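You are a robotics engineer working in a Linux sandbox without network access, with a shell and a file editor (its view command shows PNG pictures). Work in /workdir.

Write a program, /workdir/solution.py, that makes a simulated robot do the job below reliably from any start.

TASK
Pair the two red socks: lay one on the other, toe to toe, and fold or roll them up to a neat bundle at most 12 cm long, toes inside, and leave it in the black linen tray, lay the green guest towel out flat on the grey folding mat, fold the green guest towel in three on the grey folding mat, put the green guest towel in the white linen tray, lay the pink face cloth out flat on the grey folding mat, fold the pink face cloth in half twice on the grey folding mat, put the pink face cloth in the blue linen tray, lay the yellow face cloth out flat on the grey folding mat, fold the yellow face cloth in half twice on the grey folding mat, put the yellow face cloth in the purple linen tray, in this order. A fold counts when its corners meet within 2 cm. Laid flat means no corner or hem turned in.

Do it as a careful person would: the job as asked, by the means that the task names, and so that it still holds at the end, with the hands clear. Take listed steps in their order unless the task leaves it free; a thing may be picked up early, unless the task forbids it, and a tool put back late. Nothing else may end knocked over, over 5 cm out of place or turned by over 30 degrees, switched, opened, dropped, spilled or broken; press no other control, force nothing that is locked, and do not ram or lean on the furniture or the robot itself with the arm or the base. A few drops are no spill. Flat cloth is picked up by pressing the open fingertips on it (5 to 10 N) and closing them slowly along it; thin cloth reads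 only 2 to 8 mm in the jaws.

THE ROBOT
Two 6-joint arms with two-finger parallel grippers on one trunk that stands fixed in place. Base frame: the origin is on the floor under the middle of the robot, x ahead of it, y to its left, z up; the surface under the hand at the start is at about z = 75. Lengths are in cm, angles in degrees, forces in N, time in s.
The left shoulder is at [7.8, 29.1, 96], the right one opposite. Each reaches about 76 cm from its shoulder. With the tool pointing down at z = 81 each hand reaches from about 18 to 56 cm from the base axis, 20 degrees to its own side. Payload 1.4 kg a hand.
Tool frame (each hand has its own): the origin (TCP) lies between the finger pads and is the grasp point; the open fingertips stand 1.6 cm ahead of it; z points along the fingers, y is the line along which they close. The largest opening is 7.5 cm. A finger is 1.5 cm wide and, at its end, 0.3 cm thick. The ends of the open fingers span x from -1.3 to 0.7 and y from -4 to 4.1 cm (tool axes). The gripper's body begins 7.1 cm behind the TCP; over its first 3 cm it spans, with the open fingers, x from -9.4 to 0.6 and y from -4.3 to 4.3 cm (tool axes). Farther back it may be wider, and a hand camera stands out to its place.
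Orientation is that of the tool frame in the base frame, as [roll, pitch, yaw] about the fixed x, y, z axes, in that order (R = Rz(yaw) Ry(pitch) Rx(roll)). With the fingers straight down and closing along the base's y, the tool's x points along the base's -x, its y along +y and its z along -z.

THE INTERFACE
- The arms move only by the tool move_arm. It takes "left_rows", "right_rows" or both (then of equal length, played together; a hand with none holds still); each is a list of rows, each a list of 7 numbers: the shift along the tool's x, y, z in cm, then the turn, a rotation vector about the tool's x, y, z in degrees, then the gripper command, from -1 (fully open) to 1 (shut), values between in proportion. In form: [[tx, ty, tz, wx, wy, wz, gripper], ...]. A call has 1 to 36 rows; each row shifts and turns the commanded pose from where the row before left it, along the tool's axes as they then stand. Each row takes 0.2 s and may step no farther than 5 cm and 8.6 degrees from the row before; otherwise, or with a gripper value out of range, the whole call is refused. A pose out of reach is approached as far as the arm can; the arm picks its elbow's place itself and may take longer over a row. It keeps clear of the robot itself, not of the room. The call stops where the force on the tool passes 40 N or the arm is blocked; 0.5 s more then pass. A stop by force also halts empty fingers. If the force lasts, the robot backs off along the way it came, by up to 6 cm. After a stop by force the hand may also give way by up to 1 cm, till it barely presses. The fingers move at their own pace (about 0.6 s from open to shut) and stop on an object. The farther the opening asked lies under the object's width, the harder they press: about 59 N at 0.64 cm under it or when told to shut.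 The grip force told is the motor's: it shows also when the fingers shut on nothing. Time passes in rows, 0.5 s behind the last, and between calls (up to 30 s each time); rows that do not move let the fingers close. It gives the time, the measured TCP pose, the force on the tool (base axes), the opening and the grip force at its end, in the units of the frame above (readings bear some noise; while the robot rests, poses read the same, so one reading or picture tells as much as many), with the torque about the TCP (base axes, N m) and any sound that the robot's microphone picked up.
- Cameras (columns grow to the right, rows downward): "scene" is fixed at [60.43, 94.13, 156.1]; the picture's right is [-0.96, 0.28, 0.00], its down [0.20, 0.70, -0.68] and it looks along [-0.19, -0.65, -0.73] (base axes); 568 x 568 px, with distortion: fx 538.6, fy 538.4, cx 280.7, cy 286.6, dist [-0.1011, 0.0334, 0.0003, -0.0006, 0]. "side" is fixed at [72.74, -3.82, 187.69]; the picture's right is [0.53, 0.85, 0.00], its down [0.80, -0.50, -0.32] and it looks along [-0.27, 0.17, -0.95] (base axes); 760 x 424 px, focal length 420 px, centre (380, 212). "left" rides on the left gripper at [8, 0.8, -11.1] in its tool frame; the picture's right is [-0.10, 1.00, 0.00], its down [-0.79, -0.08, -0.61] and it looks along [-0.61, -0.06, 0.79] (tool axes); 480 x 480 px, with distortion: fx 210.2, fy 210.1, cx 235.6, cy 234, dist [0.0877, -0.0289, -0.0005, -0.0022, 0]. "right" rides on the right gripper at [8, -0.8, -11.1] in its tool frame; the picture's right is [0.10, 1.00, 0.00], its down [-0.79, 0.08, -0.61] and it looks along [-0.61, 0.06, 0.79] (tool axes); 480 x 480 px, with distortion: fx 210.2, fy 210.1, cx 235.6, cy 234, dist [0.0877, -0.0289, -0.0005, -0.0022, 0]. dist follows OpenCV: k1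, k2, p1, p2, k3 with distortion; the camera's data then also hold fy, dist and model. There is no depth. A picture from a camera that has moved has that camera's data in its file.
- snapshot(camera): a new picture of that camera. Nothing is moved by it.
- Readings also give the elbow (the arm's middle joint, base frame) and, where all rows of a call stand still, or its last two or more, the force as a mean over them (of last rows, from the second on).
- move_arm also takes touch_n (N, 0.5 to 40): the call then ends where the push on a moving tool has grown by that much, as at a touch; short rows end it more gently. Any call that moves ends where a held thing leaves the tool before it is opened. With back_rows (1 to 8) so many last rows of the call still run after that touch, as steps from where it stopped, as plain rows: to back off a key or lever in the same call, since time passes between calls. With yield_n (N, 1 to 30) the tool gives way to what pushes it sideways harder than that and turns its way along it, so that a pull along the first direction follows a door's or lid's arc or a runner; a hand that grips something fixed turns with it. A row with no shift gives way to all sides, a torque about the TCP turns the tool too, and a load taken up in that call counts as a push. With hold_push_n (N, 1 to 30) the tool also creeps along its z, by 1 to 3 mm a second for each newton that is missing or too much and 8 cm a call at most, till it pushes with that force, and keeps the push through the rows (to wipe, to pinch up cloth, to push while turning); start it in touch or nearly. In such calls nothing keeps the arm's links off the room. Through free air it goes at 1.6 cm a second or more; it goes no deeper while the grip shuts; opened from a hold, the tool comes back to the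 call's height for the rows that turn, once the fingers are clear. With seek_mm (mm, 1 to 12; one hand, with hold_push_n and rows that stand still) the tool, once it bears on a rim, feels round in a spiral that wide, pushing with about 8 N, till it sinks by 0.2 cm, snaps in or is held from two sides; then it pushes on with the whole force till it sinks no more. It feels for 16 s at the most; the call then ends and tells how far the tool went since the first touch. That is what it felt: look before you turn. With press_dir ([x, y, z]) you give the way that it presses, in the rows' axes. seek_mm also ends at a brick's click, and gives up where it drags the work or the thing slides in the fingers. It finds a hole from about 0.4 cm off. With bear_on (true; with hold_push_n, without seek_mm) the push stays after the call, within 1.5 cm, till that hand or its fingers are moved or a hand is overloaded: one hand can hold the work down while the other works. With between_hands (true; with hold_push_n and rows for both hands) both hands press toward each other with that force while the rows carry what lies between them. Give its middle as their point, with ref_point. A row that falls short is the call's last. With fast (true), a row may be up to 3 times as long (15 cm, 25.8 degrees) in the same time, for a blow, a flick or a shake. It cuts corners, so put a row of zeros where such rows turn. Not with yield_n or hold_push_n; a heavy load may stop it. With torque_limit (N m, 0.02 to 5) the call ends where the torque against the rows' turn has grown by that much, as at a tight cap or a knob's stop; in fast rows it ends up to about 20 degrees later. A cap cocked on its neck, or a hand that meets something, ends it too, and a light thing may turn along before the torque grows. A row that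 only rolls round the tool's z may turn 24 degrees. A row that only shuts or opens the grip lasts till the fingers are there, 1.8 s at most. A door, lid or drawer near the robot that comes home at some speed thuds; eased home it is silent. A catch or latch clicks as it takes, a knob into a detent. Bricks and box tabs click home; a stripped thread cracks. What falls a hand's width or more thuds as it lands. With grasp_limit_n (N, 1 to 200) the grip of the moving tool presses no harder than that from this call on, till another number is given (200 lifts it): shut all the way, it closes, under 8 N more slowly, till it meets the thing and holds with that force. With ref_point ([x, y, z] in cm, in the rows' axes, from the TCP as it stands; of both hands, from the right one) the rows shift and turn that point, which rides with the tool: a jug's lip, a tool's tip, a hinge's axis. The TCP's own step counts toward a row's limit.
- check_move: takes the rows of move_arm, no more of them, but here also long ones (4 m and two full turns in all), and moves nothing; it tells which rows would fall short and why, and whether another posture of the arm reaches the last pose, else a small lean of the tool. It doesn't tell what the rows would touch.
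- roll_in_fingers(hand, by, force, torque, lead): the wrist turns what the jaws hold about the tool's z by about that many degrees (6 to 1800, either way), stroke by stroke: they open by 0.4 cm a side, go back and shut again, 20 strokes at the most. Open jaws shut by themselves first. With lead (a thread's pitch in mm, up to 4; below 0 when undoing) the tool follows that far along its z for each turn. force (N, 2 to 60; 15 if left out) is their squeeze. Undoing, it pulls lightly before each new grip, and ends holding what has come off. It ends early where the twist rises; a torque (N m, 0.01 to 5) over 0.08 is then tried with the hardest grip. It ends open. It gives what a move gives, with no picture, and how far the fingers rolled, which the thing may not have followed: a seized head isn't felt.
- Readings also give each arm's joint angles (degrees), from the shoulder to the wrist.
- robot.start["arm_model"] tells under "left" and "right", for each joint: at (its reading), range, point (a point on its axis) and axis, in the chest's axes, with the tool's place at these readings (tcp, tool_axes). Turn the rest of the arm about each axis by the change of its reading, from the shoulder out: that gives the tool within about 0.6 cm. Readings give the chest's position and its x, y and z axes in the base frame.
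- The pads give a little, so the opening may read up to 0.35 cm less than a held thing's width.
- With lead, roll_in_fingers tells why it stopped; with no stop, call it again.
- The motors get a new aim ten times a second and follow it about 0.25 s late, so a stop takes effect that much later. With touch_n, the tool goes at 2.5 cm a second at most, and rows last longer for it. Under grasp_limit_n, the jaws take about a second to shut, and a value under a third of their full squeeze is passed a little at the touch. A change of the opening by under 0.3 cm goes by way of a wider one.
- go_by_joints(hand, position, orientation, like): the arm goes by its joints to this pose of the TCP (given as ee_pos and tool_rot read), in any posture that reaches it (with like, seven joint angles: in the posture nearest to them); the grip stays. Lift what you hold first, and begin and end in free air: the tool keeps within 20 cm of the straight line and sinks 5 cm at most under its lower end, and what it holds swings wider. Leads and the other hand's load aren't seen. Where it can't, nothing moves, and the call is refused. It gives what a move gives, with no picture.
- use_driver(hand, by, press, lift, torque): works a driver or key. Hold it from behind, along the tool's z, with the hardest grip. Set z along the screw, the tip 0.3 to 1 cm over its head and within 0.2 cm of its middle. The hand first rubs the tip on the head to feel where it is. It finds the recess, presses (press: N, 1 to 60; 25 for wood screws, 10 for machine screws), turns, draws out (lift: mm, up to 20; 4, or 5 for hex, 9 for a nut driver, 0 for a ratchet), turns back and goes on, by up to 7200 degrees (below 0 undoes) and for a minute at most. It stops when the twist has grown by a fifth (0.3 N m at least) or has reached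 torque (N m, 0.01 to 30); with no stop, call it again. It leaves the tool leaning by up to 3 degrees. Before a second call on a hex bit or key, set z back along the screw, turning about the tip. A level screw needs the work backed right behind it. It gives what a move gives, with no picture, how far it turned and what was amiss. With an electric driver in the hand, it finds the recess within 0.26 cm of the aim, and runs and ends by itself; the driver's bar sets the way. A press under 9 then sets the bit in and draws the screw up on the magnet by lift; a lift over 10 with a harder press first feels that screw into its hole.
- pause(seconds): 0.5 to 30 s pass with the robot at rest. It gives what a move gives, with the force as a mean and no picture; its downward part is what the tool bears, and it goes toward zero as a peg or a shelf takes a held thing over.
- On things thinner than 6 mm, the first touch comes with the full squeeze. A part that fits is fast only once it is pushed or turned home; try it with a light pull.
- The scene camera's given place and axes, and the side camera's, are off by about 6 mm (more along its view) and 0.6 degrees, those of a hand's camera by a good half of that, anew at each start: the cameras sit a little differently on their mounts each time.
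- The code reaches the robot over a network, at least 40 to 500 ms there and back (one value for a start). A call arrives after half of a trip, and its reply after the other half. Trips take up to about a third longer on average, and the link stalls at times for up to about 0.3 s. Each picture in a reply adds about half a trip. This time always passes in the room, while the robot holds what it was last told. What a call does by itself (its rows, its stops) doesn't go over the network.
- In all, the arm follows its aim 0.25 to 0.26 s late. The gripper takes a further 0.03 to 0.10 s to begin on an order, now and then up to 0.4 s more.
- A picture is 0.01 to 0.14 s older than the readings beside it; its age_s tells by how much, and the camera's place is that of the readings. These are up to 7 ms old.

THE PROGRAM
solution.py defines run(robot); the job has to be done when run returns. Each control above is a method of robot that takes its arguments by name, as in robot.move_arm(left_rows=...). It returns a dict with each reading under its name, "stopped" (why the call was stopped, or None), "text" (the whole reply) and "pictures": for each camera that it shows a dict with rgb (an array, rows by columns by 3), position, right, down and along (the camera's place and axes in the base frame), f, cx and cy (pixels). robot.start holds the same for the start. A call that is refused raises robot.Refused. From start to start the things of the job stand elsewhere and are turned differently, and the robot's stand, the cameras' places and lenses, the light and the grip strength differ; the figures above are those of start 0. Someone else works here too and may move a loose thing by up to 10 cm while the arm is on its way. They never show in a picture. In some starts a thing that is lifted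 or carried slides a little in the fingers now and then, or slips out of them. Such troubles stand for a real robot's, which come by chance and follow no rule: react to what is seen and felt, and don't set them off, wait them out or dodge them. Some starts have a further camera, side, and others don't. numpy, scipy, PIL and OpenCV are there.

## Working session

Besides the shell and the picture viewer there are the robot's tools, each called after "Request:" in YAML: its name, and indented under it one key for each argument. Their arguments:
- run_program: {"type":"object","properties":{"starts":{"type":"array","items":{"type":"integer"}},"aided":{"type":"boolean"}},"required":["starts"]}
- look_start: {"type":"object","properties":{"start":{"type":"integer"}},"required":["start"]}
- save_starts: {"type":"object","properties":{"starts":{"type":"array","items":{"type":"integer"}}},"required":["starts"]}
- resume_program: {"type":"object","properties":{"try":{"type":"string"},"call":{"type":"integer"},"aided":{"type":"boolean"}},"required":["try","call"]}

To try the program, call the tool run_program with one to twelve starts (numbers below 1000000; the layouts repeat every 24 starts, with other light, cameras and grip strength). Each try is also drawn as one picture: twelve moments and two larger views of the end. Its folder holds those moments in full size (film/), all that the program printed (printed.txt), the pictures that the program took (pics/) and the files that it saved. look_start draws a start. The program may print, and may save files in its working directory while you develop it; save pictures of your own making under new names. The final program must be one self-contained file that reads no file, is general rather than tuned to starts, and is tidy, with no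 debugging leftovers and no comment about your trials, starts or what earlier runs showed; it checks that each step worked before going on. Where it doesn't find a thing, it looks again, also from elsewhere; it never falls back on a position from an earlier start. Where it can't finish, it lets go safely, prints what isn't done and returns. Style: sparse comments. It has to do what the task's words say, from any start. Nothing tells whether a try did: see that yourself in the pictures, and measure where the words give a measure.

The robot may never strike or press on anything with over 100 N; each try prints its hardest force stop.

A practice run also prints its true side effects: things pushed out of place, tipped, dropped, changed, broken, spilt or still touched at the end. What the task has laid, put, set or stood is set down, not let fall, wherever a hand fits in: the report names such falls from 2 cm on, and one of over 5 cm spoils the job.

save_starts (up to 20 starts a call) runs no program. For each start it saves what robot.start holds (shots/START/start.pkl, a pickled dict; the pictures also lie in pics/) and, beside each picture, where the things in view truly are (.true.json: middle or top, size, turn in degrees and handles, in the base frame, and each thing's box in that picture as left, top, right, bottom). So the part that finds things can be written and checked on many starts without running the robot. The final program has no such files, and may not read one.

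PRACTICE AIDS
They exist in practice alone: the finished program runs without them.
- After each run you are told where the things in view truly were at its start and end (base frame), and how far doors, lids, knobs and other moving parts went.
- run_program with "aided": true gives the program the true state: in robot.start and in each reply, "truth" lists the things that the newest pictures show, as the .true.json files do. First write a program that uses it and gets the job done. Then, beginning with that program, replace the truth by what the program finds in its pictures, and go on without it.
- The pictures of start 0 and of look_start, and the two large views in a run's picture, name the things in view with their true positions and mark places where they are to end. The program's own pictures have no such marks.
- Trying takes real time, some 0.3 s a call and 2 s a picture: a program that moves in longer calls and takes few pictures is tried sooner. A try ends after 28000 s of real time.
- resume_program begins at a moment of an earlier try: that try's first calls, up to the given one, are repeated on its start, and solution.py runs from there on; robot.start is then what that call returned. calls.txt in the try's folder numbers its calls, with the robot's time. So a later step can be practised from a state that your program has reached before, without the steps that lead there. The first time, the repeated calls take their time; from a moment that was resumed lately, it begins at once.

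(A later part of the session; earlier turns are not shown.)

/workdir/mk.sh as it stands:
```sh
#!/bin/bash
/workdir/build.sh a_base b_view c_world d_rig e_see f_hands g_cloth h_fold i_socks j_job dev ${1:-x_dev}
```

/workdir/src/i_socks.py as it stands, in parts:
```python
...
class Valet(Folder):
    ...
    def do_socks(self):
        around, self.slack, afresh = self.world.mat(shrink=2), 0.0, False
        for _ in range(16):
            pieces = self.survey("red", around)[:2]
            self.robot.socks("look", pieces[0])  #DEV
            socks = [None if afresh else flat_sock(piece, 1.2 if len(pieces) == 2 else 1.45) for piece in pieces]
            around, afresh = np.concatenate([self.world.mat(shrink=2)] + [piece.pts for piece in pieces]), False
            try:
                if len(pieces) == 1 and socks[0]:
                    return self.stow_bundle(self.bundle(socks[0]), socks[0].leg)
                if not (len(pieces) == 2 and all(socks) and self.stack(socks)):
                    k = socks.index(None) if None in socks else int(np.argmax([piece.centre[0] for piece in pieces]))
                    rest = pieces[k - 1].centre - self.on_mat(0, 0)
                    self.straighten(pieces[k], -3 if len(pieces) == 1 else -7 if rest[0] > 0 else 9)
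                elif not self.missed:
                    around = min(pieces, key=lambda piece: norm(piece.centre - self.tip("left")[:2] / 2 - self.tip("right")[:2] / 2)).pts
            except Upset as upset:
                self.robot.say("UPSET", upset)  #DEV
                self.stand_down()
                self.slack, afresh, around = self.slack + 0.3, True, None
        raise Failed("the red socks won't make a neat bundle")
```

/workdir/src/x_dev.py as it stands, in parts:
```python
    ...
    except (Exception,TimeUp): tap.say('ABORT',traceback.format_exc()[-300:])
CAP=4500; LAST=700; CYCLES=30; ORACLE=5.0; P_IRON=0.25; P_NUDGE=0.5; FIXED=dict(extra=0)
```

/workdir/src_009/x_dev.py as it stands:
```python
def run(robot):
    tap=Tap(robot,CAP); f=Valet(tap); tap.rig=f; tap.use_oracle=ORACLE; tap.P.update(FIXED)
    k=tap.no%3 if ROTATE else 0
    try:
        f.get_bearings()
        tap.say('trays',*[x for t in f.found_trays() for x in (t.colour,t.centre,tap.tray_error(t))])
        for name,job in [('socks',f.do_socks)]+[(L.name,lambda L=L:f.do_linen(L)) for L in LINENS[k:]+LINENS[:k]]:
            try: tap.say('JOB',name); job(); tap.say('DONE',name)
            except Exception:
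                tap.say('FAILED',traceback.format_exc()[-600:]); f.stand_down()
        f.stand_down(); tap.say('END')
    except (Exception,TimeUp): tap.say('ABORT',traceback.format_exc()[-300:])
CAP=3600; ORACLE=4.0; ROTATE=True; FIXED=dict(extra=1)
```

```bash
cd /workdir; grep -n "PLAN\|FAIL\|DONE\|clear\|UPSET" /tmp/dry_start17/say.txt | cut -c1-160 | head -40; sed -i 's/around, self.slack, afresh = self.world.mat(shrink=2), 0.0, False/around, self.slack, afresh = self.world.mat(shrink=2), self.robot.vary("sockslack", 0.0), False/' src/i_socks.py; sed -i 's/FIXED=dict(extra=0)/FIXED=dict(extra=0,sockslack=2.5)/' src/x_dev.py; ./mk.sh;  export OMP_NUM_THREADS=1 OPENBLAS_NUM_THREADS=1; (CYCLES=6 timeout 500 python3 tools/fake.py 17 blocked,'PLAN stow',UPSET,FAIL,Err > /tmp/f0.txt 2>&1 &  CYCLES=4 timeout 500 python3 tools/fake.py 3 blocked,'PLAN',UPSET,FAIL,Err > /tmp/f1.txt 2>&1; wait); cat /tmp/f0.txt /tmp/f1.txt
```

```text
20:[#29 61/2] UPSET the bundle is too long
77:[#143 334/6] FAILED Traceback (most recent call last):
98:[#168 393/8] PLAN half 2.36 ['right','left'] [1.0,-0.0] {'past': 1.0,'tuck': 1.2}
105:[#177 416/9] PLAN iron 0 [] [1.0,-0.0] {}
113:[#189 435/9] PLAN nudge 0 [] [0.0,0.0] {'in': 1.8}
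118:[#198 450/9] PLAN quarter 0.04 ['right'] [-0.0,-1.0] {'place': 0.2,'past': 1.0,'bite': 0.4,'lip': 1.1,'dip': 14.0}
124:[#206 466/10] PLAN nudge 0 [] [1.0,0.2] {'in': 1.8}
130:[#213 478/11] PLAN stow 17.93 ['left'] [0.0,1.0] {'by': 'any','bite': 0.75,'lip': 0.6,'dip': 14.0}
136:[#222 502/11] DONE yellow face cloth
146:[#238 541/13] PLAN half 2.36 ['right','left'] [1.0,-0.0] {'past': 1.0,'tuck': 0.0}
153:[#247 564/13] PLAN quarter 0.52 ['right'] [-0.0,-1.0] {'place': 0.2,'past': 1.0,'bite': 0.75,'lip': 1.1,'dip': 14.0}
160:[#255 579/14] PLAN stow 1.88 ['left'] [1.0,0.2] {'by': 'any','bite': 0.75,'lip': 0.6,'dip': 5.0}
166:[#264 605/15] DONE yellow face cloth
176:[#279 638/16] PLAN half 2.43 ['right','left'] [1.0,-0.0] {'past': 1.0,'tuck': 1.2}
183:[#288 661/17] UPSET the yellow face cloth lies askew
193:[#306 699/19] PLAN half 10.32 ['left','right'] [-1.0,0.0] {'past': 0.5,'tuck': 1.2}
194:[#306 699/19] UPSET can't get hold of the yellow face cloth
204:[#324 737/20] PLAN half 10.42 ['right','left'] [1.0,-0.0] {'past': 1.0,'tuck': 0.0}
205:[#324 737/20] UPSET can't get hold of the yellow face cloth
215:[#342 775/22] PLAN half 10.3 ['right','left'] [1.0,0.0] {'past': 1.0,'tuck': 0.0}
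216:[#342 775/22] UPSET can't get hold of the yellow face cloth
226:[#360 816/23] PLAN half 10.48 ['right','left'] [1.0,0.0] {'past': 1.0,'tuck': 0.0}
227:[#360 816/23] UPSET can't get hold of the yellow face cloth
237:[#378 854/25] PLAN half 10.31 ['right','left'] [1.0,0.0] {'past': 0.5,'tuck': 0.0}
238:[#378 854/25] UPSET can't get hold of the yellow face cloth
[#90 186/6] PLAN stow 1.27 ['left'] [0.9,0.4] {'by': 'near','bite': 0.75,'lip': 0.6,'dip': 14.0}
[#145 307/9] blocked 99.0 {'by': (np.int64(5),'knot'),'bite': (np.int64(0),0.4),'lip': (np.int64(1),1.1),'dip': (np.int64(1),9.0)}
[#145 307/10] PLAN stow 2.09 ['left'] [0.1,1.0] {'by': 'any','bite': 0.4,'lip': 1.1,'dip': 9.0}
[#206 438/13] blocked 17.71 {'by': (np.int64(3),'hem'),'bite': (np.int64(0),0.4),'lip': (np.int64(0),0.6),'dip': (np.int64(1),9.0)}
[#206 438/13] PLAN stow 1.87 ['left'] [1.0,0.2] {'by': 'any','bite': 0.4,'lip': 0.6,'dip': 9.0}
[#254 549/16] PLAN stow 1.9 ['left'] [1.0,-0.2] {'by': 'mid','bite': 0.4,'lip': 0.6,'dip': 14.0}
[#316 684/19] blocked 25.53 {'by': (np.int64(3),'hem'),'bite': (np.int64(1),0.75),'lip': (np.int64(1),1.1),'dip': (np.int64(2),14.0)}
[#316 684/20] PLAN stow 1.77 ['left'] [0.4,0.9] {'by': 'any','bite': 0.75,'lip': 1.1,'dip': 14.0}
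[#372 808/23] blocked 95.95 {'by': (np.int64(4),'spine'),'bite': (np.int64(0),0.4),'lip': (np.int64(1),1.1),'dip': (np.int64(2),14.0)}
[#372 808/24] PLAN stow 1.78 ['left'] [-0.6,0.8] {'by': 'any','bite': 0.4,'lip': 1.1,'dip': 14.0}
cpu 23.877216681
[#64 133/5] PLAN part 2.37 ['right','left'] [-1.0,0.0] {}
[#79 164/6] PLAN third 1.28 ['right','left'] [1.0,0.0] {'past': 0.7}
[#90 190/7] PLAN stow 1.26 ['left'] [1.0,0.1] {'by': 'end','bite': 0.4,'lip': 1.1,'dip': 9.0}
[#114 251/9] PLAN part 2.33 ['right','left'] [-1.0,0.0] {}
[#131 288/10] PLAN third 1.25 ['right','left'] [1.0,-0.0] {'past': 0.0}
[#142 313/11] blocked 17.23 {'by': (np.int64(2),'flap'),'bite': (np.int64(0),0.4),'lip': (np.int64(0),0.6),'dip': (np.int64(0),5.0)}
[#142 313/11] PLAN stow 1.3 ['left'] [1.0,-0.1] {'by': 'any','bite': 0.4,'lip': 0.6,'dip': 5.0}
[#166 373/12] PLAN part 2.34 ['right','left'] [-1.0,0.0] {}
[#181 406/13] PLAN third 1.3 ['right','left'] [1.0,0.0] {'past': 0.7}
[#192 431/14] PLAN stow 1.28 ['left'] [1.0,0.0] {'by': 'end','bite': 0.75,'lip': 0.6,'dip': 9.0}
[#216 493/16] PLAN part 2.39 ['right','left'] [-1.0,0.0] {}
[#232 525/17] PLAN third 1.31 ['right','left'] [1.0,0.0] {'past': 0.7}
[#241 547/18] PLAN nudge 0 [] [-0.5,0.9] {'in': 1.8}
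[#248 560/18] PLAN stow 1.33 ['left'] [1.0,0.2] {'by': 'end','bite': 0.4,'lip': 0.6,'dip': 5.0}
cpu 18.649839232
```

Request:
run_program:
  starts: [72,75,81,84,73,76,43,46,74,77,62,41]
  aided: true

```text
start 72: the program ran to its end; ended at 1530 s after 643 calls; force stops 1, the hardest at 43 N; side effects: wash green is still touched; picture: runs/012_start72/film.png
truly, at the start (base frame, cm): linen sock top [71.1, 40.1, 75.4], turned 102.0 degrees; red sock middle [26.3, 3.8, 75.7], its own corners (two of the hem, then the upper outer ends) [[18.8, -8.7, 75.8], [32.4, 1.3, 75.8], [29.8, 18.6, 75.8], [24.3, 17.4, 76.0]], the middle of its top edge [25.0, 1.2, 75.4], 100% lying open; red sock middle [43.6, 9.7, 75.7], its own corners (two of the hem, then the upper outer ends) [[37.6, -3.5, 75.8], [50.0, 7.9, 75.8], [45.6, 24.8, 75.8], [40.2, 23.1, 76.0]], the middle of its top edge [42.7, 7.0, 75.4], 100% lying open; green guest towel middle [63.0, 19.0, 77.6], its own corners [[64.6, 26.9, 75.3], [71.3, 18.8, 75.7], [54.6, 8.6, 75.4], [66.5, 24.7, 80.6]], 22% lying open; grey folding mat top [34.0, 7.2, 75.3], turned 90.0 degrees; linen towel top [33.0, 38.7, 75.4], turned -90.0 degrees; pink face cloth middle [30.8, -25.2, 77.0], its own corners [[24.7, -19.0, 76.2], [28.1, -26.4, 75.3], [23.2, -33.8, 75.7], [28.0, -17.8, 75.8]], 31% lying open; linen pink top [26.0, 57.1, 75.4], turned -94.0 degrees; yellow face cloth middle [63.2, -6.9, 76.8], its own corners [[72.9, -8.3, 77.5], [67.7, -13.5, 75.3], [55.5, -16.9, 77.1], [69.3, -1.5, 75.3]], 31% lying open; linen yellow top [44.0, 56.4, 75.4], turned -90.0 degrees; white linen tray middle [33.0, 38.7, 76.5], turned -90.0 degrees
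truly, at the end (base frame, cm): linen sock top [71.1, 40.1, 75.4], turned 102.0 degrees; red sock middle [69.6, 40.1, 77.2], its own corners (two of the hem, then the upper outer ends) [[72.1, 38.4, 76.9], [64.0, 42.0, 77.9], [67.5, 41.9, 75.5], [71.0, 37.5, 75.5]], the middle of its top edge [66.6, 36.1, 76.0], 36% lying open; red sock middle [69.9, 39.9, 77.1], its own corners (two of the hem, then the upper outer ends) [[71.0, 38.3, 76.6], [63.7, 40.7, 77.4], [67.5, 41.7, 76.3], [70.0, 37.4, 76.3]], the middle of its top edge [69.0, 37.3, 76.2], 30% lying open; green guest towel middle [35.8, 2.2, 76.0], its own corners [[27.5, 22.4, 77.4], [22.2, 1.7, 75.7], [47.2, -16.1, 79.2], [50.4, 6.5, 75.7]], 73% lying open; grey folding mat top [34.0, 7.2, 75.3], turned 90.0 degrees; linen towel top [32.5, 40.1, 75.4], turned -90.0 degrees; pink face cloth middle [52.0, -18.4, 76.8], its own corners [[59.6, -16.1, 75.5], [50.7, -16.6, 75.2], [53.3, -15.9, 75.4], [59.7, -10.6, 79.2]], 34% lying open; linen pink top [26.0, 57.1, 75.4], turned -94.0 degrees; yellow face cloth middle [63.2, -6.9, 76.8], its own corners [[72.9, -8.3, 77.5], [67.7, -13.5, 75.3], [56.3, -17.2, 75.6], [69.3, -1.5, 75.3]], 31% lying open; linen yellow top [44.0, 56.6, 75.4], turned -90.0 degrees; white linen tray middle [32.5, 40.1, 76.5], turned -90.0 degrees; blue linen tray middle [26.0, 57.1, 76.5], turned -94.0 degrees; purple linen tray middle [44.0, 56.6, 76.5], turned -90.0 degrees
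truly, parts that move: light switch rocker turns from -7 (shut) to 7 (open) degrees: -7 at the start, -7 to -7 on the way, -7 at the end

start 75: the program ran to its end; ended at 168 s after 70 calls; force stops 4, the hardest at 41 N; side effects: none; picture: runs/012_start75/film.png
truly, at the start (base frame, cm): linen sock top [63.9, 17.2, 75.4], turned 68.0 degrees; red sock middle [28.0, -18.3, 75.7], its own corners (two of the hem, then the upper outer ends) [[22.1, -31.5, 75.8], [34.4, -20.1, 75.8], [29.9, -3.1, 75.8], [24.5, -4.9, 76.0]], the middle of its top edge [27.1, -21.0, 75.4], 100% lying open; red sock middle [43.4, -18.3, 75.7], its own corners (two of the hem, then the upper outer ends) [[37.3, -31.5, 75.8], [49.8, -20.1, 75.8], [45.4, -3.2, 75.9], [40.0, -4.9, 76.0]], the middle of its top edge [42.5, -21.0, 75.4], 100% lying open; green guest towel middle [64.3, -11.5, 77.7], its own corners [[64.8, -4.9, 75.3], [72.6, -11.2, 75.8], [56.6, -21.9, 75.4], [67.5, -5.0, 80.3]], 21% lying open; grey folding mat top [34.0, -17.8, 75.3], turned 90.0 degrees; linen towel top [33.0, 13.7, 75.4], turned -90.0 degrees; pink face cloth middle [32.3, -50.9, 76.9], its own corners [[25.0, -45.8, 76.0], [29.5, -53.2, 75.3], [28.8, -61.4, 75.5], [29.0, -41.9, 76.3]], 29% lying open; linen pink top [26.0, 31.4, 75.4], turned -90.0 degrees; yellow face cloth middle [59.5, -42.9, 76.9], its own corners [[66.6, -35.5, 75.3], [67.0, -45.0, 75.5], [62.6, -55.1, 76.6], [58.3, -34.1, 75.3]], 34% lying open; linen yellow top [44.0, 31.4, 75.4], turned -90.0 degrees; white linen tray middle [33.0, 13.7, 76.5], turned -90.0 degrees; blue linen tray middle [26.0, 31.4, 76.5], turned -90.0 degrees; purple linen tray middle [44.0, 31.4, 76.5], turned -90.0 degrees
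truly, at the end (base frame, cm): linen sock top [63.9, 17.2, 75.4], turned 68.0 degrees; red sock middle [32.5, -8.7, 77.1], its own corners (two of the hem, then the upper outer ends) [[26.2, -13.9, 78.2], [31.7, -2.3, 77.9], [41.1, -10.5, 75.5], [36.7, -11.8, 75.4]], the middle of its top edge [31.2, -8.2, 76.7], 52% lying open; red sock middle [36.0, -6.1, 77.3], its own corners (two of the hem, then the upper outer ends) [[33.7, -7.4, 76.0], [32.2, -0.8, 78.5], [38.6, -9.6, 75.5], [34.2, -8.7, 75.6]], the middle of its top edge [36.8, -3.3, 78.7], 25% lying open; green guest towel middle [64.3, -11.5, 77.7], its own corners [[64.8, -4.9, 75.3], [72.6, -11.2, 75.8], [56.6, -21.9, 75.4], [67.5, -5.0, 80.3]], 21% lying open; grey folding mat top [34.0, -17.8, 75.3], turned 90.0 degrees; linen towel top [33.0, 13.7, 75.4], turned -90.0 degrees; pink face cloth middle [32.3, -50.9, 76.9], its own corners [[25.0, -45.8, 76.0], [29.5, -53.2, 75.3], [28.8, -61.4, 75.5], [29.0, -41.9, 76.3]], 29% lying open; linen pink top [26.0, 31.4, 75.4], turned -90.0 degrees; yellow face cloth middle [59.5, -42.9, 76.9], its own corners [[66.6, -35.5, 75.3], [67.0, -45.0, 75.5], [62.6, -55.1, 76.6], [58.3, -34.1, 75.3]], 34% lying open; linen yellow top [44.0, 31.4, 75.4], turned -90.0 degrees; address label middle [37.5, 48.0, 82.5], turned -90.0 degrees; blue linen tray middle [26.0, 31.4, 76.5], turned -90.0 degrees; label feeder middle [40.1, 48.0, 78.7], turned -90.0 degrees; red tape gun middle [35.4, 62.9, 77.9], turned 2.0 degrees; purple linen tray middle [44.0, 31.4, 76.5], turned -90.0 degrees; brown carton right wall middle [34.0, 79.5, 75.4], turned to 2.0 degrees (shut 90.0, open 0.0)
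truly, parts that move: brown carton right wall turns from 90 (shut) to 0 (open) degrees: 2 at the start, 2 to 2 on the way, 2 at the end

start 81: the program ran to its end; ended at 1468 s after 528 calls; force stops 1, the hardest at 40 N; side effects: linen towel is still touched; wash green is still touched; picture: runs/012_start81/film.png
truly, at the start (base frame, cm): linen sock top [65.2, 23.1, 75.4], turned -129.0 degrees; red sock middle [27.2, -4.6, 75.7], its own corners (two of the hem, then the upper outer ends) [[19.4, -16.9, 75.8], [33.2, -7.3, 75.8], [31.1, 10.1, 75.8], [25.5, 9.0, 76.0]], the middle of its top edge [25.8, -7.2, 75.4], 100% lying open; red sock middle [43.8, -6.8, 75.7], its own corners (two of the hem, then the upper outer ends) [[38.1, -20.2, 75.8], [50.2, -8.6, 75.8], [45.5, 8.3, 75.8], [40.1, 6.4, 76.0]], the middle of its top edge [42.9, -9.5, 75.4], 100% lying open; green guest towel middle [59.7, 0.9, 77.0], its own corners [[64.9, 10.6, 75.3], [69.6, 0.4, 75.6], [52.5, -7.5, 75.4], [48.7, 9.9, 75.6]], 33% lying open; grey folding mat top [34.0, -7.8, 75.3], turned 90.0 degrees; linen towel top [33.0, 23.7, 75.4], turned -90.0 degrees; pink face cloth middle [40.2, -39.6, 77.0], its own corners [[32.8, -34.1, 76.1], [37.2, -41.6, 75.3], [37.8, -51.3, 75.2], [36.0, -32.6, 76.5]], 29% lying open; linen pink top [26.0, 41.4, 75.4], turned -90.0 degrees; yellow face cloth middle [62.0, -25.9, 76.9], its own corners [[71.4, -22.3, 77.6], [69.4, -31.3, 75.3], [55.9, -37.2, 75.3], [65.7, -20.5, 75.9]], 35% lying open; linen yellow top [44.0, 41.4, 75.4], turned -90.0 degrees; white linen tray middle [33.0, 23.7, 76.5], turned -90.0 degrees; blue linen tray middle [26.0, 41.4, 76.5], turned -90.0 degrees; purple linen tray middle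 [44.0, 41.4, 76.5], turned -90.0 degrees; black linen tray middle [65.2, 23.1, 76.5], turned -129.0 degrees
truly, at the end (base frame, cm): linen sock top [66.2, 23.5, 75.4], turned -132.0 degrees; red sock middle [62.8, 23.1, 77.1], its own corners (two of the hem, then the upper outer ends) [[63.7, 23.7, 77.0], [59.3, 26.6, 77.7], [61.5, 26.0, 76.0], [60.7, 21.9, 75.9]], the middle of its top edge [59.5, 21.5, 75.8], 30% lying open; red sock middle [62.4, 23.7, 77.2], its own corners (two of the hem, then the upper outer ends) [[64.7, 22.2, 77.6], [60.9, 27.6, 77.1], [62.0, 26.7, 75.9], [60.4, 21.0, 75.5]], the middle of its top edge [58.4, 21.9, 77.8], 37% lying open; green guest towel middle [35.6, -7.0, 76.6], its own corners [[49.4, -20.2, 78.7], [28.2, -24.6, 76.8], [27.0, 9.8, 76.2], [49.7, 6.6, 75.6]], 74% lying open; grey folding mat top [34.0, -7.8, 75.3], turned 90.0 degrees; linen towel top [34.2, -18.8, 75.7], turned -127.0 degrees; pink face cloth middle [38.2, -43.3, 76.5], its own corners [[29.2, -43.7, 76.4], [36.1, -45.2, 75.3], [41.6, -53.5, 71.7], [30.5, -35.9, 75.3]], 34% lying open; linen pink top [27.3, 44.2, 75.4], turned -98.0 degrees; yellow face cloth middle [60.7, -25.8, 76.4], its own corners [[69.4, -19.0, 77.2], [69.1, -31.6, 75.3], [55.8, -37.8, 75.3], [59.7, -20.9, 75.8]], 46% lying open; linen yellow top [44.0, 41.4, 75.4], turned -90.0 degrees; white linen tray middle [34.2, -18.8, 76.8], turned -127.0 degrees; blue linen tray middle [27.3, 44.2, 76.5], turned -98.0 degrees; purple linen tray middle [44.0, 41.4, 76.5], turned -90.0 degrees; black linen tray middle [66.2, 23.5, 76.5], turned -132.0 degrees

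start 84: the program ran to its end; ended at 1468 s after 589 calls; force stops 0; side effects: wash green is still touched; picture: runs/012_start84/film.png
truly, at the start (base frame, cm): linen sock top [66.9, 57.2, 75.4], turned -135.0 degrees; red sock middle [27.5, 13.7, 75.7], its own corners (two of the hem, then the upper outer ends) [[21.7, 0.3, 75.8], [33.9, 11.9, 75.8], [29.2, 28.8, 75.8], [23.8, 26.9, 76.0]], the middle of its top edge [26.6, 11.0, 75.4], 100% lying open; red sock middle [43.4, 11.8, 75.7], its own corners (two of the hem, then the upper outer ends) [[37.3, -1.5, 75.8], [49.8, 9.9, 75.8], [45.4, 26.9, 75.9], [40.0, 25.1, 76.0]], the middle of its top edge [42.5, 9.1, 75.4], 100% lying open; green guest towel middle [62.0, 19.7, 77.0], its own corners [[61.1, 28.0, 75.3], [71.0, 23.5, 75.9], [57.5, 8.1, 75.4], [48.2, 23.3, 76.9]], 33% lying open; grey folding mat top [34.0, 12.2, 75.3], turned 90.0 degrees; linen towel top [33.0, 43.7, 75.4], turned -90.0 degrees; pink face cloth middle [34.8, -20.5, 77.1], its own corners [[26.2, -17.2, 76.7], [31.3, -22.8, 75.3], [36.9, -18.7, 79.5], [30.2, -11.5, 76.4]], 24% lying open; linen pink top [26.0, 61.4, 75.4], turned -90.0 degrees; yellow face cloth middle [58.6, -10.7, 76.8], its own corners [[67.3, -5.6, 76.9], [65.8, -14.2, 75.3], [58.1, -23.1, 75.5], [61.1, -1.5, 75.3]], 34% lying open; linen yellow top [44.0, 61.4, 75.4], turned -90.0 degrees; white linen tray middle [33.0, 43.7, 76.5], turned -90.0 degrees; blue linen tray middle [26.0, 61.4, 76.5], turned -90.0 degrees
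truly, at the end (base frame, cm): linen sock top [66.4, 57.0, 75.4], turned -134.0 degrees; red sock middle [64.7, 56.4, 77.0], its own corners (two of the hem, then the upper outer ends) [[67.8, 56.7, 77.9], [59.3, 57.3, 76.3], [63.2, 59.1, 75.7], [66.5, 55.5, 75.5]], the middle of its top edge [62.5, 51.6, 77.0], 41% lying open; red sock middle [65.7, 56.1, 77.1], its own corners (two of the hem, then the upper outer ends) [[67.2, 56.8, 77.0], [59.4, 55.5, 76.9], [63.2, 57.7, 75.7], [66.5, 53.3, 75.5]], the middle of its top edge [64.4, 52.3, 75.8], 31% lying open; green guest towel middle [53.0, 13.1, 89.7], its own corners [[51.9, -5.1, 103.2], [53.7, -5.1, 78.5], [56.0, 33.3, 80.1], [52.8, 29.0, 101.4]], 18% lying open; grey folding mat top [34.0, 12.2, 75.3], turned 90.0 degrees; linen towel top [33.0, 43.8, 75.4], turned -90.0 degrees; pink face cloth middle [34.8, -20.4, 77.0], its own corners [[26.1, -17.4, 76.8], [31.3, -22.8, 75.3], [37.0, -18.5, 79.4], [31.6, -11.4, 75.5]], 24% lying open; linen pink top [26.0, 61.4, 75.4], turned -90.0 degrees; yellow face cloth middle [58.5, -10.7, 76.8], its own corners [[67.3, -5.6, 77.0], [65.8, -14.2, 75.3], [58.1, -23.1, 75.5], [61.2, -1.2, 75.3]], 34% lying open; linen yellow top [44.0, 61.4, 75.4], turned -90.0 degrees; white linen tray middle [33.0, 43.8, 76.5], turned -90.0 degrees; black linen tray middle [66.4, 57.0, 76.5], turned -134.0 degrees; purple linen tray middle [44.0, 61.4, 76.5], turned -90.0 degrees
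truly, parts that move: light switch rocker turns from -7 (shut) to 7 (open) degrees: -7 at the start, -7 to -7 on the way, -7 at the end

start 73: the program ran to its end; ended at 161 s after 144 calls; force stops 65, the hardest at 40 N; side effects: wash sock1 is still touched; picture: runs/012_start73/film.png
truly, at the start (base frame, cm): linen sock top [70.8, 32.0, 75.4], turned -168.0 degrees; red sock middle [25.7, -1.5, 75.7], its own corners (two of the hem, then the upper outer ends) [[19.5, -14.6, 75.8], [32.0, -3.4, 75.8], [27.8, 13.6, 75.8], [22.4, 11.9, 76.0]], the middle of its top edge [24.7, -4.2, 75.4], 100% lying open; red sock middle [42.1, 5.1, 75.7], its own corners (two of the hem, then the upper outer ends) [[35.1, -7.7, 75.8], [48.3, 2.8, 75.8], [45.1, 20.0, 75.8], [39.6, 18.6, 76.0]], the middle of its top edge [40.9, 2.5, 75.4], 100% lying open; green guest towel middle [60.0, 10.7, 77.8], its own corners [[60.6, 17.4, 75.3], [68.4, 11.6, 75.8], [52.4, -0.5, 75.4], [63.4, 16.9, 80.5]], 22% lying open; grey folding mat top [34.0, 2.2, 75.3], turned 90.0 degrees; linen towel top [32.3, 33.0, 75.4], turned -88.0 degrees; pink face cloth middle [38.4, -30.9, 77.1], its own corners [[31.6, -25.2, 76.1], [35.1, -32.7, 75.3], [32.4, -38.1, 80.0], [35.8, -23.2, 76.5]], 26% lying open; linen pink top [24.3, 53.9, 75.4], turned -87.0 degrees; yellow face cloth middle [60.1, -23.4, 76.6], its own corners [[68.0, -17.3, 76.1], [67.1, -27.6, 75.3], [61.1, -35.6, 75.3], [62.2, -13.3, 75.3]], 35% lying open; linen yellow top [44.0, 51.4, 75.4], turned -90.0 degrees; white linen tray middle [32.3, 33.0, 76.5], turned -88.0 degrees; purple linen tray middle [44.0, 51.4, 76.5], turned -90.0 degrees; blue linen tray middle [24.3, 53.9, 76.5], turned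 -87.0 degrees
truly, at the end (base frame, cm): linen sock top [70.8, 32.0, 75.4], turned -168.0 degrees; red sock middle [25.8, -1.7, 75.8], its own corners (two of the hem, then the upper outer ends) [[21.2, -14.2, 76.0], [31.9, -3.7, 75.8], [27.8, 13.3, 75.8], [22.3, 11.6, 75.9]], the middle of its top edge [24.7, -4.5, 75.4], 99% lying open; red sock middle [24.1, -2.5, 76.3], its own corners (two of the hem, then the upper outer ends) [[20.5, -13.7, 76.1], [29.3, -4.4, 76.6], [26.7, 12.1, 76.0], [21.8, 10.9, 77.1]], the middle of its top edge [22.9, -5.6, 75.7], 85% lying open; green guest towel middle [60.0, 10.7, 77.8], its own corners [[60.6, 17.4, 75.3], [68.4, 11.6, 75.8], [52.4, -0.5, 75.4], [63.4, 16.9, 80.5]], 22% lying open; grey folding mat top [34.0, 2.2, 75.3], turned 90.0 degrees; linen towel top [32.3, 33.0, 75.4], turned -88.0 degrees; pink face cloth middle [38.4, -30.9, 77.1], its own corners [[31.6, -25.2, 76.1], [35.1, -32.7, 75.3], [32.4, -38.1, 80.0], [35.8, -23.2, 76.5]], 26% lying open; linen pink top [24.3, 53.9, 75.4], turned -87.0 degrees; yellow face cloth middle [60.1, -23.4, 76.6], its own corners [[68.0, -17.3, 76.1], [67.1, -27.6, 75.3], [61.1, -35.6, 75.3], [62.2, -13.3, 75.3]], 35% lying open; linen yellow top [44.0, 51.4, 75.4], turned -90.0 degrees; white linen tray middle [32.3, 33.0, 76.5], turned -88.0 degrees; blue linen tray middle [24.3, 53.9, 76.5], turned -87.0 degrees; purple linen tray middle [44.0, 51.4, 76.5], turned -90.0 degrees

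start 76: the program ran to its end; ended at 1573 s after 631 calls; force stops 1, the hardest at 40 N; side effects: wash green is still touched; wash pink is still touched; picture: runs/012_start76/film.png
truly, at the start (base frame, cm): linen sock top [70.8, 25.8, 75.4], turned -108.0 degrees; red sock middle [26.4, -6.8, 75.7], its own corners (two of the hem, then the upper outer ends) [[18.1, -18.8, 75.8], [32.3, -9.7, 75.8], [31.0, 7.7, 75.8], [25.4, 6.9, 76.0]], the middle of its top edge [25.0, -9.3, 75.4], 100% lying open; red sock middle [43.8, -9.3, 75.7], its own corners (two of the hem, then the upper outer ends) [[38.0, -22.6, 75.8], [50.2, -11.1, 75.8], [45.6, 5.8, 75.8], [40.2, 4.0, 76.0]], the middle of its top edge [42.9, -12.0, 75.4], 100% lying open; green guest towel middle [59.7, 0.3, 77.1], its own corners [[61.7, 6.8, 75.3], [69.2, 0.7, 75.7], [52.6, -10.5, 75.4], [47.9, 8.1, 75.6]], 31% lying open; grey folding mat top [34.0, -7.8, 75.3], turned 90.0 degrees; linen towel top [33.0, 23.7, 75.4], turned -90.0 degrees; pink face cloth middle [39.0, -41.2, 76.9], its own corners [[33.3, -33.3, 75.9], [36.5, -42.2, 75.3], [33.0, -51.6, 75.1], [38.4, -31.2, 75.4]], 33% lying open; linen pink top [26.0, 41.4, 75.4], turned -90.0 degrees; yellow face cloth middle [57.6, -28.4, 76.8], its own corners [[66.7, -23.5, 75.5], [63.3, -33.5, 75.3], [57.2, -40.6, 75.3], [59.4, -19.1, 75.3]], 33% lying open; linen yellow top [43.7, 41.6, 75.4], turned -91.0 degrees; white linen tray middle [33.0, 23.7, 76.5], turned -90.0 degrees; blue linen tray middle [26.0, 41.4, 76.5], turned -90.0 degrees; purple linen tray middle [43.7, 41.6, 76.5], turned -91.0 degrees
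truly, at the end (base frame, cm): linen sock top [70.8, 25.8, 75.4], turned -108.0 degrees; red sock middle [69.9, 25.4, 77.0], its own corners (two of the hem, then the upper outer ends) [[69.6, 26.1, 76.6], [64.5, 27.8, 76.9], [68.9, 28.9, 75.9], [68.7, 24.2, 75.9]], the middle of its top edge [66.9, 22.2, 75.7], 34% lying open; red sock middle [69.5, 25.7, 77.0], its own corners (two of the hem, then the upper outer ends) [[72.0, 25.5, 77.0], [66.4, 29.4, 77.2], [69.0, 28.8, 75.5], [68.6, 23.2, 75.5]], the middle of its top edge [65.7, 22.7, 77.3], 40% lying open; green guest towel middle [59.6, 0.3, 77.0], its own corners [[61.7, 6.8, 75.3], [69.2, 0.7, 75.8], [52.5, -11.4, 75.4], [47.7, 7.8, 75.5]], 32% lying open; grey folding mat top [34.0, -7.8, 75.3], turned 90.0 degrees; linen towel top [31.8, 23.3, 75.4], turned -92.0 degrees; pink face cloth middle [35.8, -0.3, 75.9], its own corners [[40.8, 2.4, 76.1], [23.8, -12.6, 75.6], [26.5, 10.8, 75.5], [47.9, 7.8, 77.8]], 78% lying open; linen pink top [26.0, 41.4, 75.4], turned -90.0 degrees; yellow face cloth middle [57.6, -28.4, 76.8], its own corners [[66.7, -23.5, 75.5], [63.3, -33.5, 75.3], [57.2, -40.6, 75.3], [59.4, -19.1, 75.3]], 33% lying open; linen yellow top [43.7, 41.6, 75.4], turned -91.0 degrees; white linen tray middle [31.8, 23.3, 76.5], turned -92.0 degrees; black linen tray middle [70.8, 25.8, 76.5], turned -108.0 degrees; blue linen tray middle [26.0, 41.4, 76.5], turned -90.0 degrees; purple linen tray middle [43.7, 41.6, 76.5], turned -91.0 degrees

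start 43: the program ran to its end; ended at 1602 s after 617 calls; force stops 4, the hardest at 47 N; side effects: none; picture: runs/012_start43/film.png
truly, at the start (base frame, cm): linen sock top [62.9, 57.8, 75.4], turned -178.0 degrees; red sock middle [27.0, 11.6, 75.7], its own corners (two of the hem, then the upper outer ends) [[20.2, -1.3, 75.9], [33.2, 9.4, 75.8], [29.7, 26.6, 75.9], [24.2, 25.1, 76.0]], the middle of its top edge [25.9, 8.9, 75.4], 100% lying open; red sock middle [41.9, 14.7, 75.7], its own corners (two of the hem, then the upper outer ends) [[35.6, 1.6, 75.9], [48.2, 12.8, 75.8], [44.0, 29.8, 75.8], [38.6, 28.1, 76.0]], the middle of its top edge [40.9, 12.0, 75.4], 100% lying open; green guest towel middle [66.9, 24.9, 77.6], its own corners [[72.6, 33.4, 75.3], [74.5, 22.0, 75.7], [54.6, 16.7, 75.4], [72.4, 28.7, 79.6]], 23% lying open; grey folding mat top [34.0, 17.2, 75.3], turned 90.0 degrees; linen towel top [30.8, 48.0, 75.4], turned -91.0 degrees; pink face cloth middle [31.1, -16.1, 77.4], its own corners [[24.8, -8.4, 76.1], [27.8, -17.6, 75.3], [34.7, -17.6, 79.5], [29.7, -6.2, 76.1]], 24% lying open; linen pink top [23.7, 68.3, 75.4], turned -91.0 degrees; yellow face cloth middle [57.3, -4.0, 76.9], its own corners [[66.7, -0.8, 77.3], [64.4, -8.7, 75.9], [55.7, -16.4, 76.2], [58.6, 4.4, 75.3]], 31% lying open; linen yellow top [43.4, 66.5, 75.4], turned -91.0 degrees; white linen tray middle [30.8, 48.0, 76.5], turned -91.0 degrees; purple linen tray middle [43.4, 66.5, 76.5], turned -91.0 degrees; blue linen tray middle [23.7, 68.3, 76.5], turned -91.0 degrees
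truly, at the end (base frame, cm): linen sock top [62.9, 57.8, 75.4], turned -178.0 degrees; red sock middle [61.1, 56.7, 76.9], its own corners (two of the hem, then the upper outer ends) [[63.4, 57.7, 77.3], [58.4, 59.3, 76.3], [58.3, 59.1, 75.6], [59.8, 53.9, 75.5]], the middle of its top edge [59.5, 53.3, 77.9], 38% lying open; red sock middle [61.9, 55.8, 77.0], its own corners (two of the hem, then the upper outer ends) [[62.2, 56.0, 76.6], [57.4, 57.6, 77.0], [58.6, 57.7, 75.9], [59.9, 52.5, 75.5]], the middle of its top edge [59.8, 52.3, 76.0], 31% lying open; green guest towel middle [66.9, 24.9, 77.6], its own corners [[72.6, 33.4, 75.3], [74.5, 22.0, 75.7], [54.4, 16.9, 75.4], [72.4, 28.6, 79.6]], 24% lying open; grey folding mat top [34.0, 17.2, 75.3], turned 90.0 degrees; linen towel top [30.8, 48.0, 75.4], turned -91.0 degrees; pink face cloth middle [35.9, 11.5, 76.1], its own corners [[23.5, 16.1, 75.7], [39.2, 27.8, 75.6], [35.9, 16.8, 76.3], [33.1, -4.5, 77.6]], 70% lying open; linen pink top [23.7, 68.3, 75.4], turned -91.0 degrees; yellow face cloth middle [56.9, -3.8, 76.8], its own corners [[66.7, -0.7, 77.4], [64.3, -8.7, 75.9], [53.9, -16.4, 76.4], [58.4, 5.1, 75.3]], 33% lying open; linen yellow top [43.4, 66.5, 75.4], turned -91.0 degrees; white linen tray middle [30.8, 48.0, 76.5], turned -91.0 degrees
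truly, parts that move: light switch rocker turns from -7 (shut) to 7 (open) degrees: -7 at the start, -7 to -7 on the way, -7 at the end

start 46: the program ran to its end; ended at 4 s after 4 calls; force stops 0; side effects: none; picture: runs/012_start46/film.png
truly, at the start (base frame, cm): linen sock top [64.4, 39.4, 75.4], turned 113.0 degrees; red sock middle [25.5, 5.6, 75.7], its own corners (two of the hem, then the upper outer ends) [[18.5, -7.2, 75.8], [31.7, 3.3, 75.8], [28.5, 20.5, 75.8], [23.0, 19.1, 76.0]], the middle of its top edge [24.3, 3.0, 75.4], 100% lying open; red sock middle [40.4, 11.4, 75.7], its own corners (two of the hem, then the upper outer ends) [[34.4, -1.9, 75.8], [46.8, 9.5, 75.8], [42.3, 26.5, 75.8], [36.9, 24.7, 76.0]], the middle of its top edge [39.5, 8.7, 75.4], 100% lying open; green guest towel middle [68.0, 14.7, 77.1], its own corners [[73.5, 23.1, 75.3], [77.0, 12.2, 76.0], [57.4, 8.1, 75.4], [63.0, 25.8, 75.3]], 30% lying open; grey folding mat top [34.0, 7.2, 75.3], turned 90.0 degrees; linen towel top [33.0, 38.7, 75.4], turned -90.0 degrees; pink face cloth middle [40.6, -26.0, 77.0], its own corners [[31.8, -23.2, 76.5], [37.3, -27.9, 75.3], [40.7, -26.4, 80.4], [35.4, -17.6, 75.7]], 26% lying open; linen pink top [23.9, 62.1, 75.4], turned 90.0 degrees; yellow face cloth middle [60.5, -15.9, 76.8], its own corners [[70.5, -14.6, 76.9], [67.2, -20.7, 75.5], [55.1, -27.9, 76.9], [64.4, -8.8, 75.5]], 32% lying open; linen yellow top [44.0, 56.4, 75.4], turned -90.0 degrees; white linen tray middle [33.0, 38.7, 76.5], turned -90.0 degrees; purple linen tray middle [44.0, 56.4, 76.5], turned -90.0 degrees; black linen tray middle [64.4, 39.4, 76.5], turned 113.0 degrees
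truly, at the end (base frame, cm): linen sock top [64.4, 39.4, 75.4], turned 113.0 degrees; red sock middle [25.5, 5.6, 75.7], its own corners (two of the hem, then the upper outer ends) [[18.5, -7.2, 75.8], [31.7, 3.3, 75.8], [28.5, 20.5, 75.8], [23.0, 19.1, 76.0]], the middle of its top edge [24.3, 3.0, 75.4], 100% lying open; red sock middle [40.4, 11.4, 75.7], its own corners (two of the hem, then the upper outer ends) [[34.4, -1.9, 75.8], [46.8, 9.5, 75.8], [42.3, 26.5, 75.8], [36.9, 24.7, 76.0]], the middle of its top edge [39.5, 8.7, 75.4], 100% lying open; green guest towel middle [68.0, 14.7, 77.1], its own corners [[73.5, 23.1, 75.3], [77.0, 12.2, 76.0], [57.4, 8.1, 75.4], [63.0, 25.8, 75.3]], 30% lying open; grey folding mat top [34.0, 7.2, 75.3], turned 90.0 degrees; linen towel top [33.0, 38.7, 75.4], turned -90.0 degrees; pink face cloth middle [40.6, -26.0, 77.0], its own corners [[31.8, -23.2, 76.5], [37.3, -27.9, 75.3], [40.7, -26.4, 80.4], [35.4, -17.6, 75.7]], 26% lying open; linen pink top [23.9, 62.1, 75.4], turned 90.0 degrees; yellow face cloth middle [60.5, -15.9, 76.8], its own corners [[70.5, -14.6, 76.9], [67.2, -20.7, 75.5], [55.1, -27.9, 76.9], [64.4, -8.8, 75.5]], 32% lying open; linen yellow top [44.0, 56.4, 75.4], turned -90.0 degrees; blue linen tray middle [23.9, 62.1, 76.5], turned 90.0 degrees; white linen tray middle [33.0, 38.7, 76.5], turned -90.0 degrees; purple linen tray middle [44.0, 56.4, 76.5], turned -90.0 degrees; address label middle [37.5, 73.0, 82.5], turned -90.0 degrees; label feeder middle [40.1, 73.0, 78.7], turned -90.0 degrees

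start 74: the program ran to its end; ended at 1458 s after 606 calls; force stops 0; side effects: wash yellow is still touched; picture: runs/012_start74/film.png
truly, at the start (base frame, cm): linen sock top [67.1, 10.3, 75.4], turned 88.0 degrees; red sock middle [27.5, -12.9, 75.7], its own corners (two of the hem, then the upper outer ends) [[19.4, -25.0, 75.8], [33.5, -15.7, 75.8], [31.9, 1.7, 75.8], [26.3, 0.8, 76.0]], the middle of its top edge [26.2, -15.4, 75.4], 100% lying open; red sock middle [43.4, -18.3, 75.7], its own corners (two of the hem, then the upper outer ends) [[37.3, -31.5, 75.8], [49.8, -20.1, 75.8], [45.4, -3.2, 75.9], [40.0, -4.9, 76.0]], the middle of its top edge [42.5, -21.0, 75.4], 100% lying open; green guest towel middle [61.5, -11.6, 77.9], its own corners [[62.5, -4.4, 75.3], [69.8, -11.3, 75.8], [54.2, -22.8, 75.4], [65.0, -6.0, 80.0]], 21% lying open; grey folding mat top [34.0, -17.8, 75.3], turned 90.0 degrees; linen towel top [33.0, 13.7, 75.4], turned -90.0 degrees; pink face cloth middle [41.8, -49.9, 77.0], its own corners [[34.6, -44.4, 76.1], [39.0, -52.0, 75.3], [37.7, -60.7, 75.3], [37.8, -42.9, 76.4]], 30% lying open; linen pink top [26.0, 31.4, 75.4], turned -90.0 degrees; yellow face cloth middle [59.5, -39.8, 76.9], its own corners [[67.6, -33.7, 77.5], [67.4, -42.6, 76.5], [61.3, -52.6, 76.8], [58.9, -31.2, 75.3]], 32% lying open; linen yellow top [45.2, 31.9, 75.4], turned -87.0 degrees; white linen tray middle [33.0, 13.7, 76.5], turned -90.0 degrees; blue linen tray middle [26.0, 31.4, 76.5], turned -90.0 degrees; purple linen tray middle [45.2, 31.9, 76.5], turned -87.0 degrees
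truly, at the end (base frame, cm): linen sock top [67.1, 10.3, 75.4], turned 88.0 degrees; red sock middle [68.2, 10.3, 76.9], its own corners (two of the hem, then the upper outer ends) [[70.8, 8.1, 77.5], [64.6, 14.7, 76.1], [69.5, 13.6, 75.6], [68.9, 8.0, 75.5]], the middle of its top edge [63.2, 8.4, 77.3], 43% lying open; red sock middle [68.4, 9.8, 76.9], its own corners (two of the hem, then the upper outer ends) [[70.0, 9.1, 76.5], [63.5, 14.0, 77.0], [68.3, 12.4, 75.6], [67.6, 7.2, 75.5]], the middle of its top edge [64.3, 8.2, 75.9], 33% lying open; green guest towel middle [61.5, -11.6, 77.9], its own corners [[62.5, -4.4, 75.3], [69.8, -11.3, 75.8], [54.2, -22.8, 75.4], [65.1, -6.0, 80.0]], 21% lying open; grey folding mat top [34.0, -17.8, 75.3], turned 90.0 degrees; linen towel top [30.7, 12.3, 75.4], turned -90.0 degrees; pink face cloth middle [41.5, -49.8, 77.0], its own corners [[34.6, -44.5, 76.1], [39.0, -52.0, 75.3], [37.8, -60.9, 75.2], [37.4, -41.7, 75.3]], 32% lying open; linen pink top [26.0, 31.4, 75.4], turned -90.0 degrees; yellow face cloth middle [26.1, -5.9, 76.5], its own corners [[18.6, -1.1, 76.2], [21.8, 1.2, 75.6], [20.2, -13.0, 76.3], [20.6, 2.1, 77.7]], 34% lying open; linen yellow top [45.2, 31.9, 75.4], turned -87.0 degrees; white linen tray middle [30.7, 12.3, 76.5], turned -90.0 degrees; blue linen tray middle [26.0, 31.4, 76.5], turned -90.0 degrees; purple linen tray middle [45.2, 31.9, 76.5], turned -87.0 degrees; black linen tray middle [67.1, 10.3, 76.5], turned 88.0 degrees
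truly, parts that move: brown carton right bottom flap turns from 90 (shut) to 0 (open) degrees: -0 at the start, -0 to -0 on the way, -0 at the end

start 77: the program ran to its end; ended at 1466 s after 630 calls; force stops 1, the hardest at 40 N; side effects: wash yellow is still touched; picture: runs/012_start77/film.png
truly, at the start (base frame, cm): linen sock top [65.7, 47.6, 75.4], turned 157.0 degrees; red sock middle [26.6, 19.3, 75.7], its own corners (two of the hem, then the upper outer ends) [[18.6, 7.2, 75.8], [32.6, 16.5, 75.8], [30.8, 34.0, 75.8], [25.2, 33.0, 76.0]], the middle of its top edge [25.3, 16.8, 75.4], 100% lying open; red sock middle [42.3, 18.8, 75.7], its own corners (two of the hem, then the upper outer ends) [[36.2, 5.6, 75.8], [48.7, 16.9, 75.8], [44.3, 33.9, 75.8], [38.9, 32.2, 76.0]], the middle of its top edge [41.4, 16.1, 75.4], 100% lying open; green guest towel middle [60.9, 28.8, 77.1], its own corners [[61.9, 36.7, 75.3], [70.2, 30.3, 75.7], [55.8, 18.3, 75.4], [48.8, 35.5, 75.7]], 31% lying open; grey folding mat top [34.0, 17.2, 75.3], turned 90.0 degrees; linen towel top [33.0, 48.7, 75.4], turned -90.0 degrees; pink face cloth middle [38.6, -16.2, 77.2], its own corners [[32.7, -8.4, 76.1], [35.3, -17.4, 75.3], [43.7, -20.0, 78.8], [37.5, -6.0, 75.3]], 26% lying open; linen pink top [25.1, 66.9, 75.4], turned -93.0 degrees; yellow face cloth middle [56.9, -5.3, 76.9], its own corners [[66.5, -2.8, 77.2], [63.9, -9.9, 75.7], [54.1, -17.8, 76.0], [58.6, 2.9, 75.5]], 31% lying open; linen yellow top [44.0, 66.4, 75.4], turned -90.0 degrees; white linen tray middle [33.0, 48.7, 76.5], turned -90.0 degrees
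truly, at the end (base frame, cm): linen sock top [65.7, 47.6, 75.4], turned 157.0 degrees; red sock middle [64.2, 46.6, 77.0], its own corners (two of the hem, then the upper outer ends) [[60.3, 48.4, 76.9], [69.8, 45.0, 77.3], [66.6, 44.6, 75.5], [63.9, 49.5, 75.6]], the middle of its top edge [66.8, 50.7, 76.5], 40% lying open; red sock middle [64.0, 46.4, 77.0], its own corners (two of the hem, then the upper outer ends) [[64.3, 46.8, 76.6], [70.3, 45.4, 76.4], [66.5, 45.8, 75.9], [63.4, 49.7, 76.3]], the middle of its top edge [65.7, 49.2, 76.0], 34% lying open; green guest towel middle [60.9, 28.8, 77.1], its own corners [[61.9, 36.7, 75.3], [70.2, 30.3, 75.7], [55.8, 18.3, 75.4], [48.8, 35.5, 75.7]], 31% lying open; grey folding mat top [34.0, 17.2, 75.3], turned 90.0 degrees; linen towel top [32.0, 48.5, 75.4], turned -89.0 degrees; pink face cloth middle [38.7, -16.2, 77.1], its own corners [[32.7, -8.5, 76.0], [35.3, -17.4, 75.3], [43.8, -20.1, 78.7], [38.8, -5.7, 75.3]], 26% lying open; linen pink top [25.1, 66.9, 75.4], turned -93.0 degrees; yellow face cloth middle [29.4, 9.0, 76.0], its own corners [[32.3, 20.8, 76.1], [35.4, 19.6, 75.6], [32.4, -3.4, 76.7], [32.1, -1.0, 79.0]], 47% lying open; linen yellow top [43.8, 68.0, 75.4], turned -88.0 degrees; white linen tray middle [32.0, 48.5, 76.5], turned -89.0 degrees; black linen tray middle [65.7, 47.6, 76.5], turned 157.0 degrees
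truly, parts that move: light switch rocker turns from -7 (shut) to 7 (open) degrees: -7 at the start, -7 to -7 on the way, -7 at the end

start 62: the program ran to its end; ended at 1437 s after 613 calls; force stops 5, the hardest at 60 N; side effects: none; picture: runs/012_start62/film.png
truly, at the start (base frame, cm): linen sock top [65.9, 35.9, 75.4], turned 130.0 degrees; red sock middle [27.0, 2.8, 75.7], its own corners (two of the hem, then the upper outer ends) [[19.9, -10.0, 75.8], [33.1, 0.4, 75.8], [30.2, 17.6, 75.8], [24.6, 16.3, 76.0]], the middle of its top edge [25.8, 0.2, 75.4], 100% lying open; red sock middle [42.9, -1.9, 75.7], its own corners (two of the hem, then the upper outer ends) [[36.2, -14.8, 75.8], [49.1, -4.0, 75.8], [45.6, 13.1, 75.9], [40.1, 11.6, 76.0]], the middle of its top edge [41.8, -4.5, 75.4], 100% lying open; green guest towel middle [61.7, 7.5, 77.1], its own corners [[64.1, 15.4, 75.3], [71.1, 8.0, 75.7], [54.6, -2.3, 75.4], [50.3, 15.1, 75.6]], 32% lying open; grey folding mat top [34.0, 2.2, 75.3], turned 90.0 degrees; linen towel top [33.0, 33.7, 75.4], turned -90.0 degrees; pink face cloth middle [35.2, -30.4, 77.7], its own corners [[29.1, -22.9, 75.9], [31.4, -31.5, 75.3], [40.0, -32.8, 77.8], [34.1, -20.9, 76.0]], 22% lying open; linen pink top [24.4, 56.0, 75.4], turned -87.0 degrees; yellow face cloth middle [60.7, -23.0, 76.9], its own corners [[70.9, -19.5, 76.4], [66.7, -28.5, 75.3], [57.1, -34.9, 75.8], [64.2, -14.9, 75.3]], 34% lying open; linen yellow top [42.8, 51.8, 75.4], turned -87.0 degrees; white linen tray middle [33.0, 33.7, 76.5], turned -90.0 degrees; purple linen tray middle [42.8, 51.8, 76.5], turned -87.0 degrees
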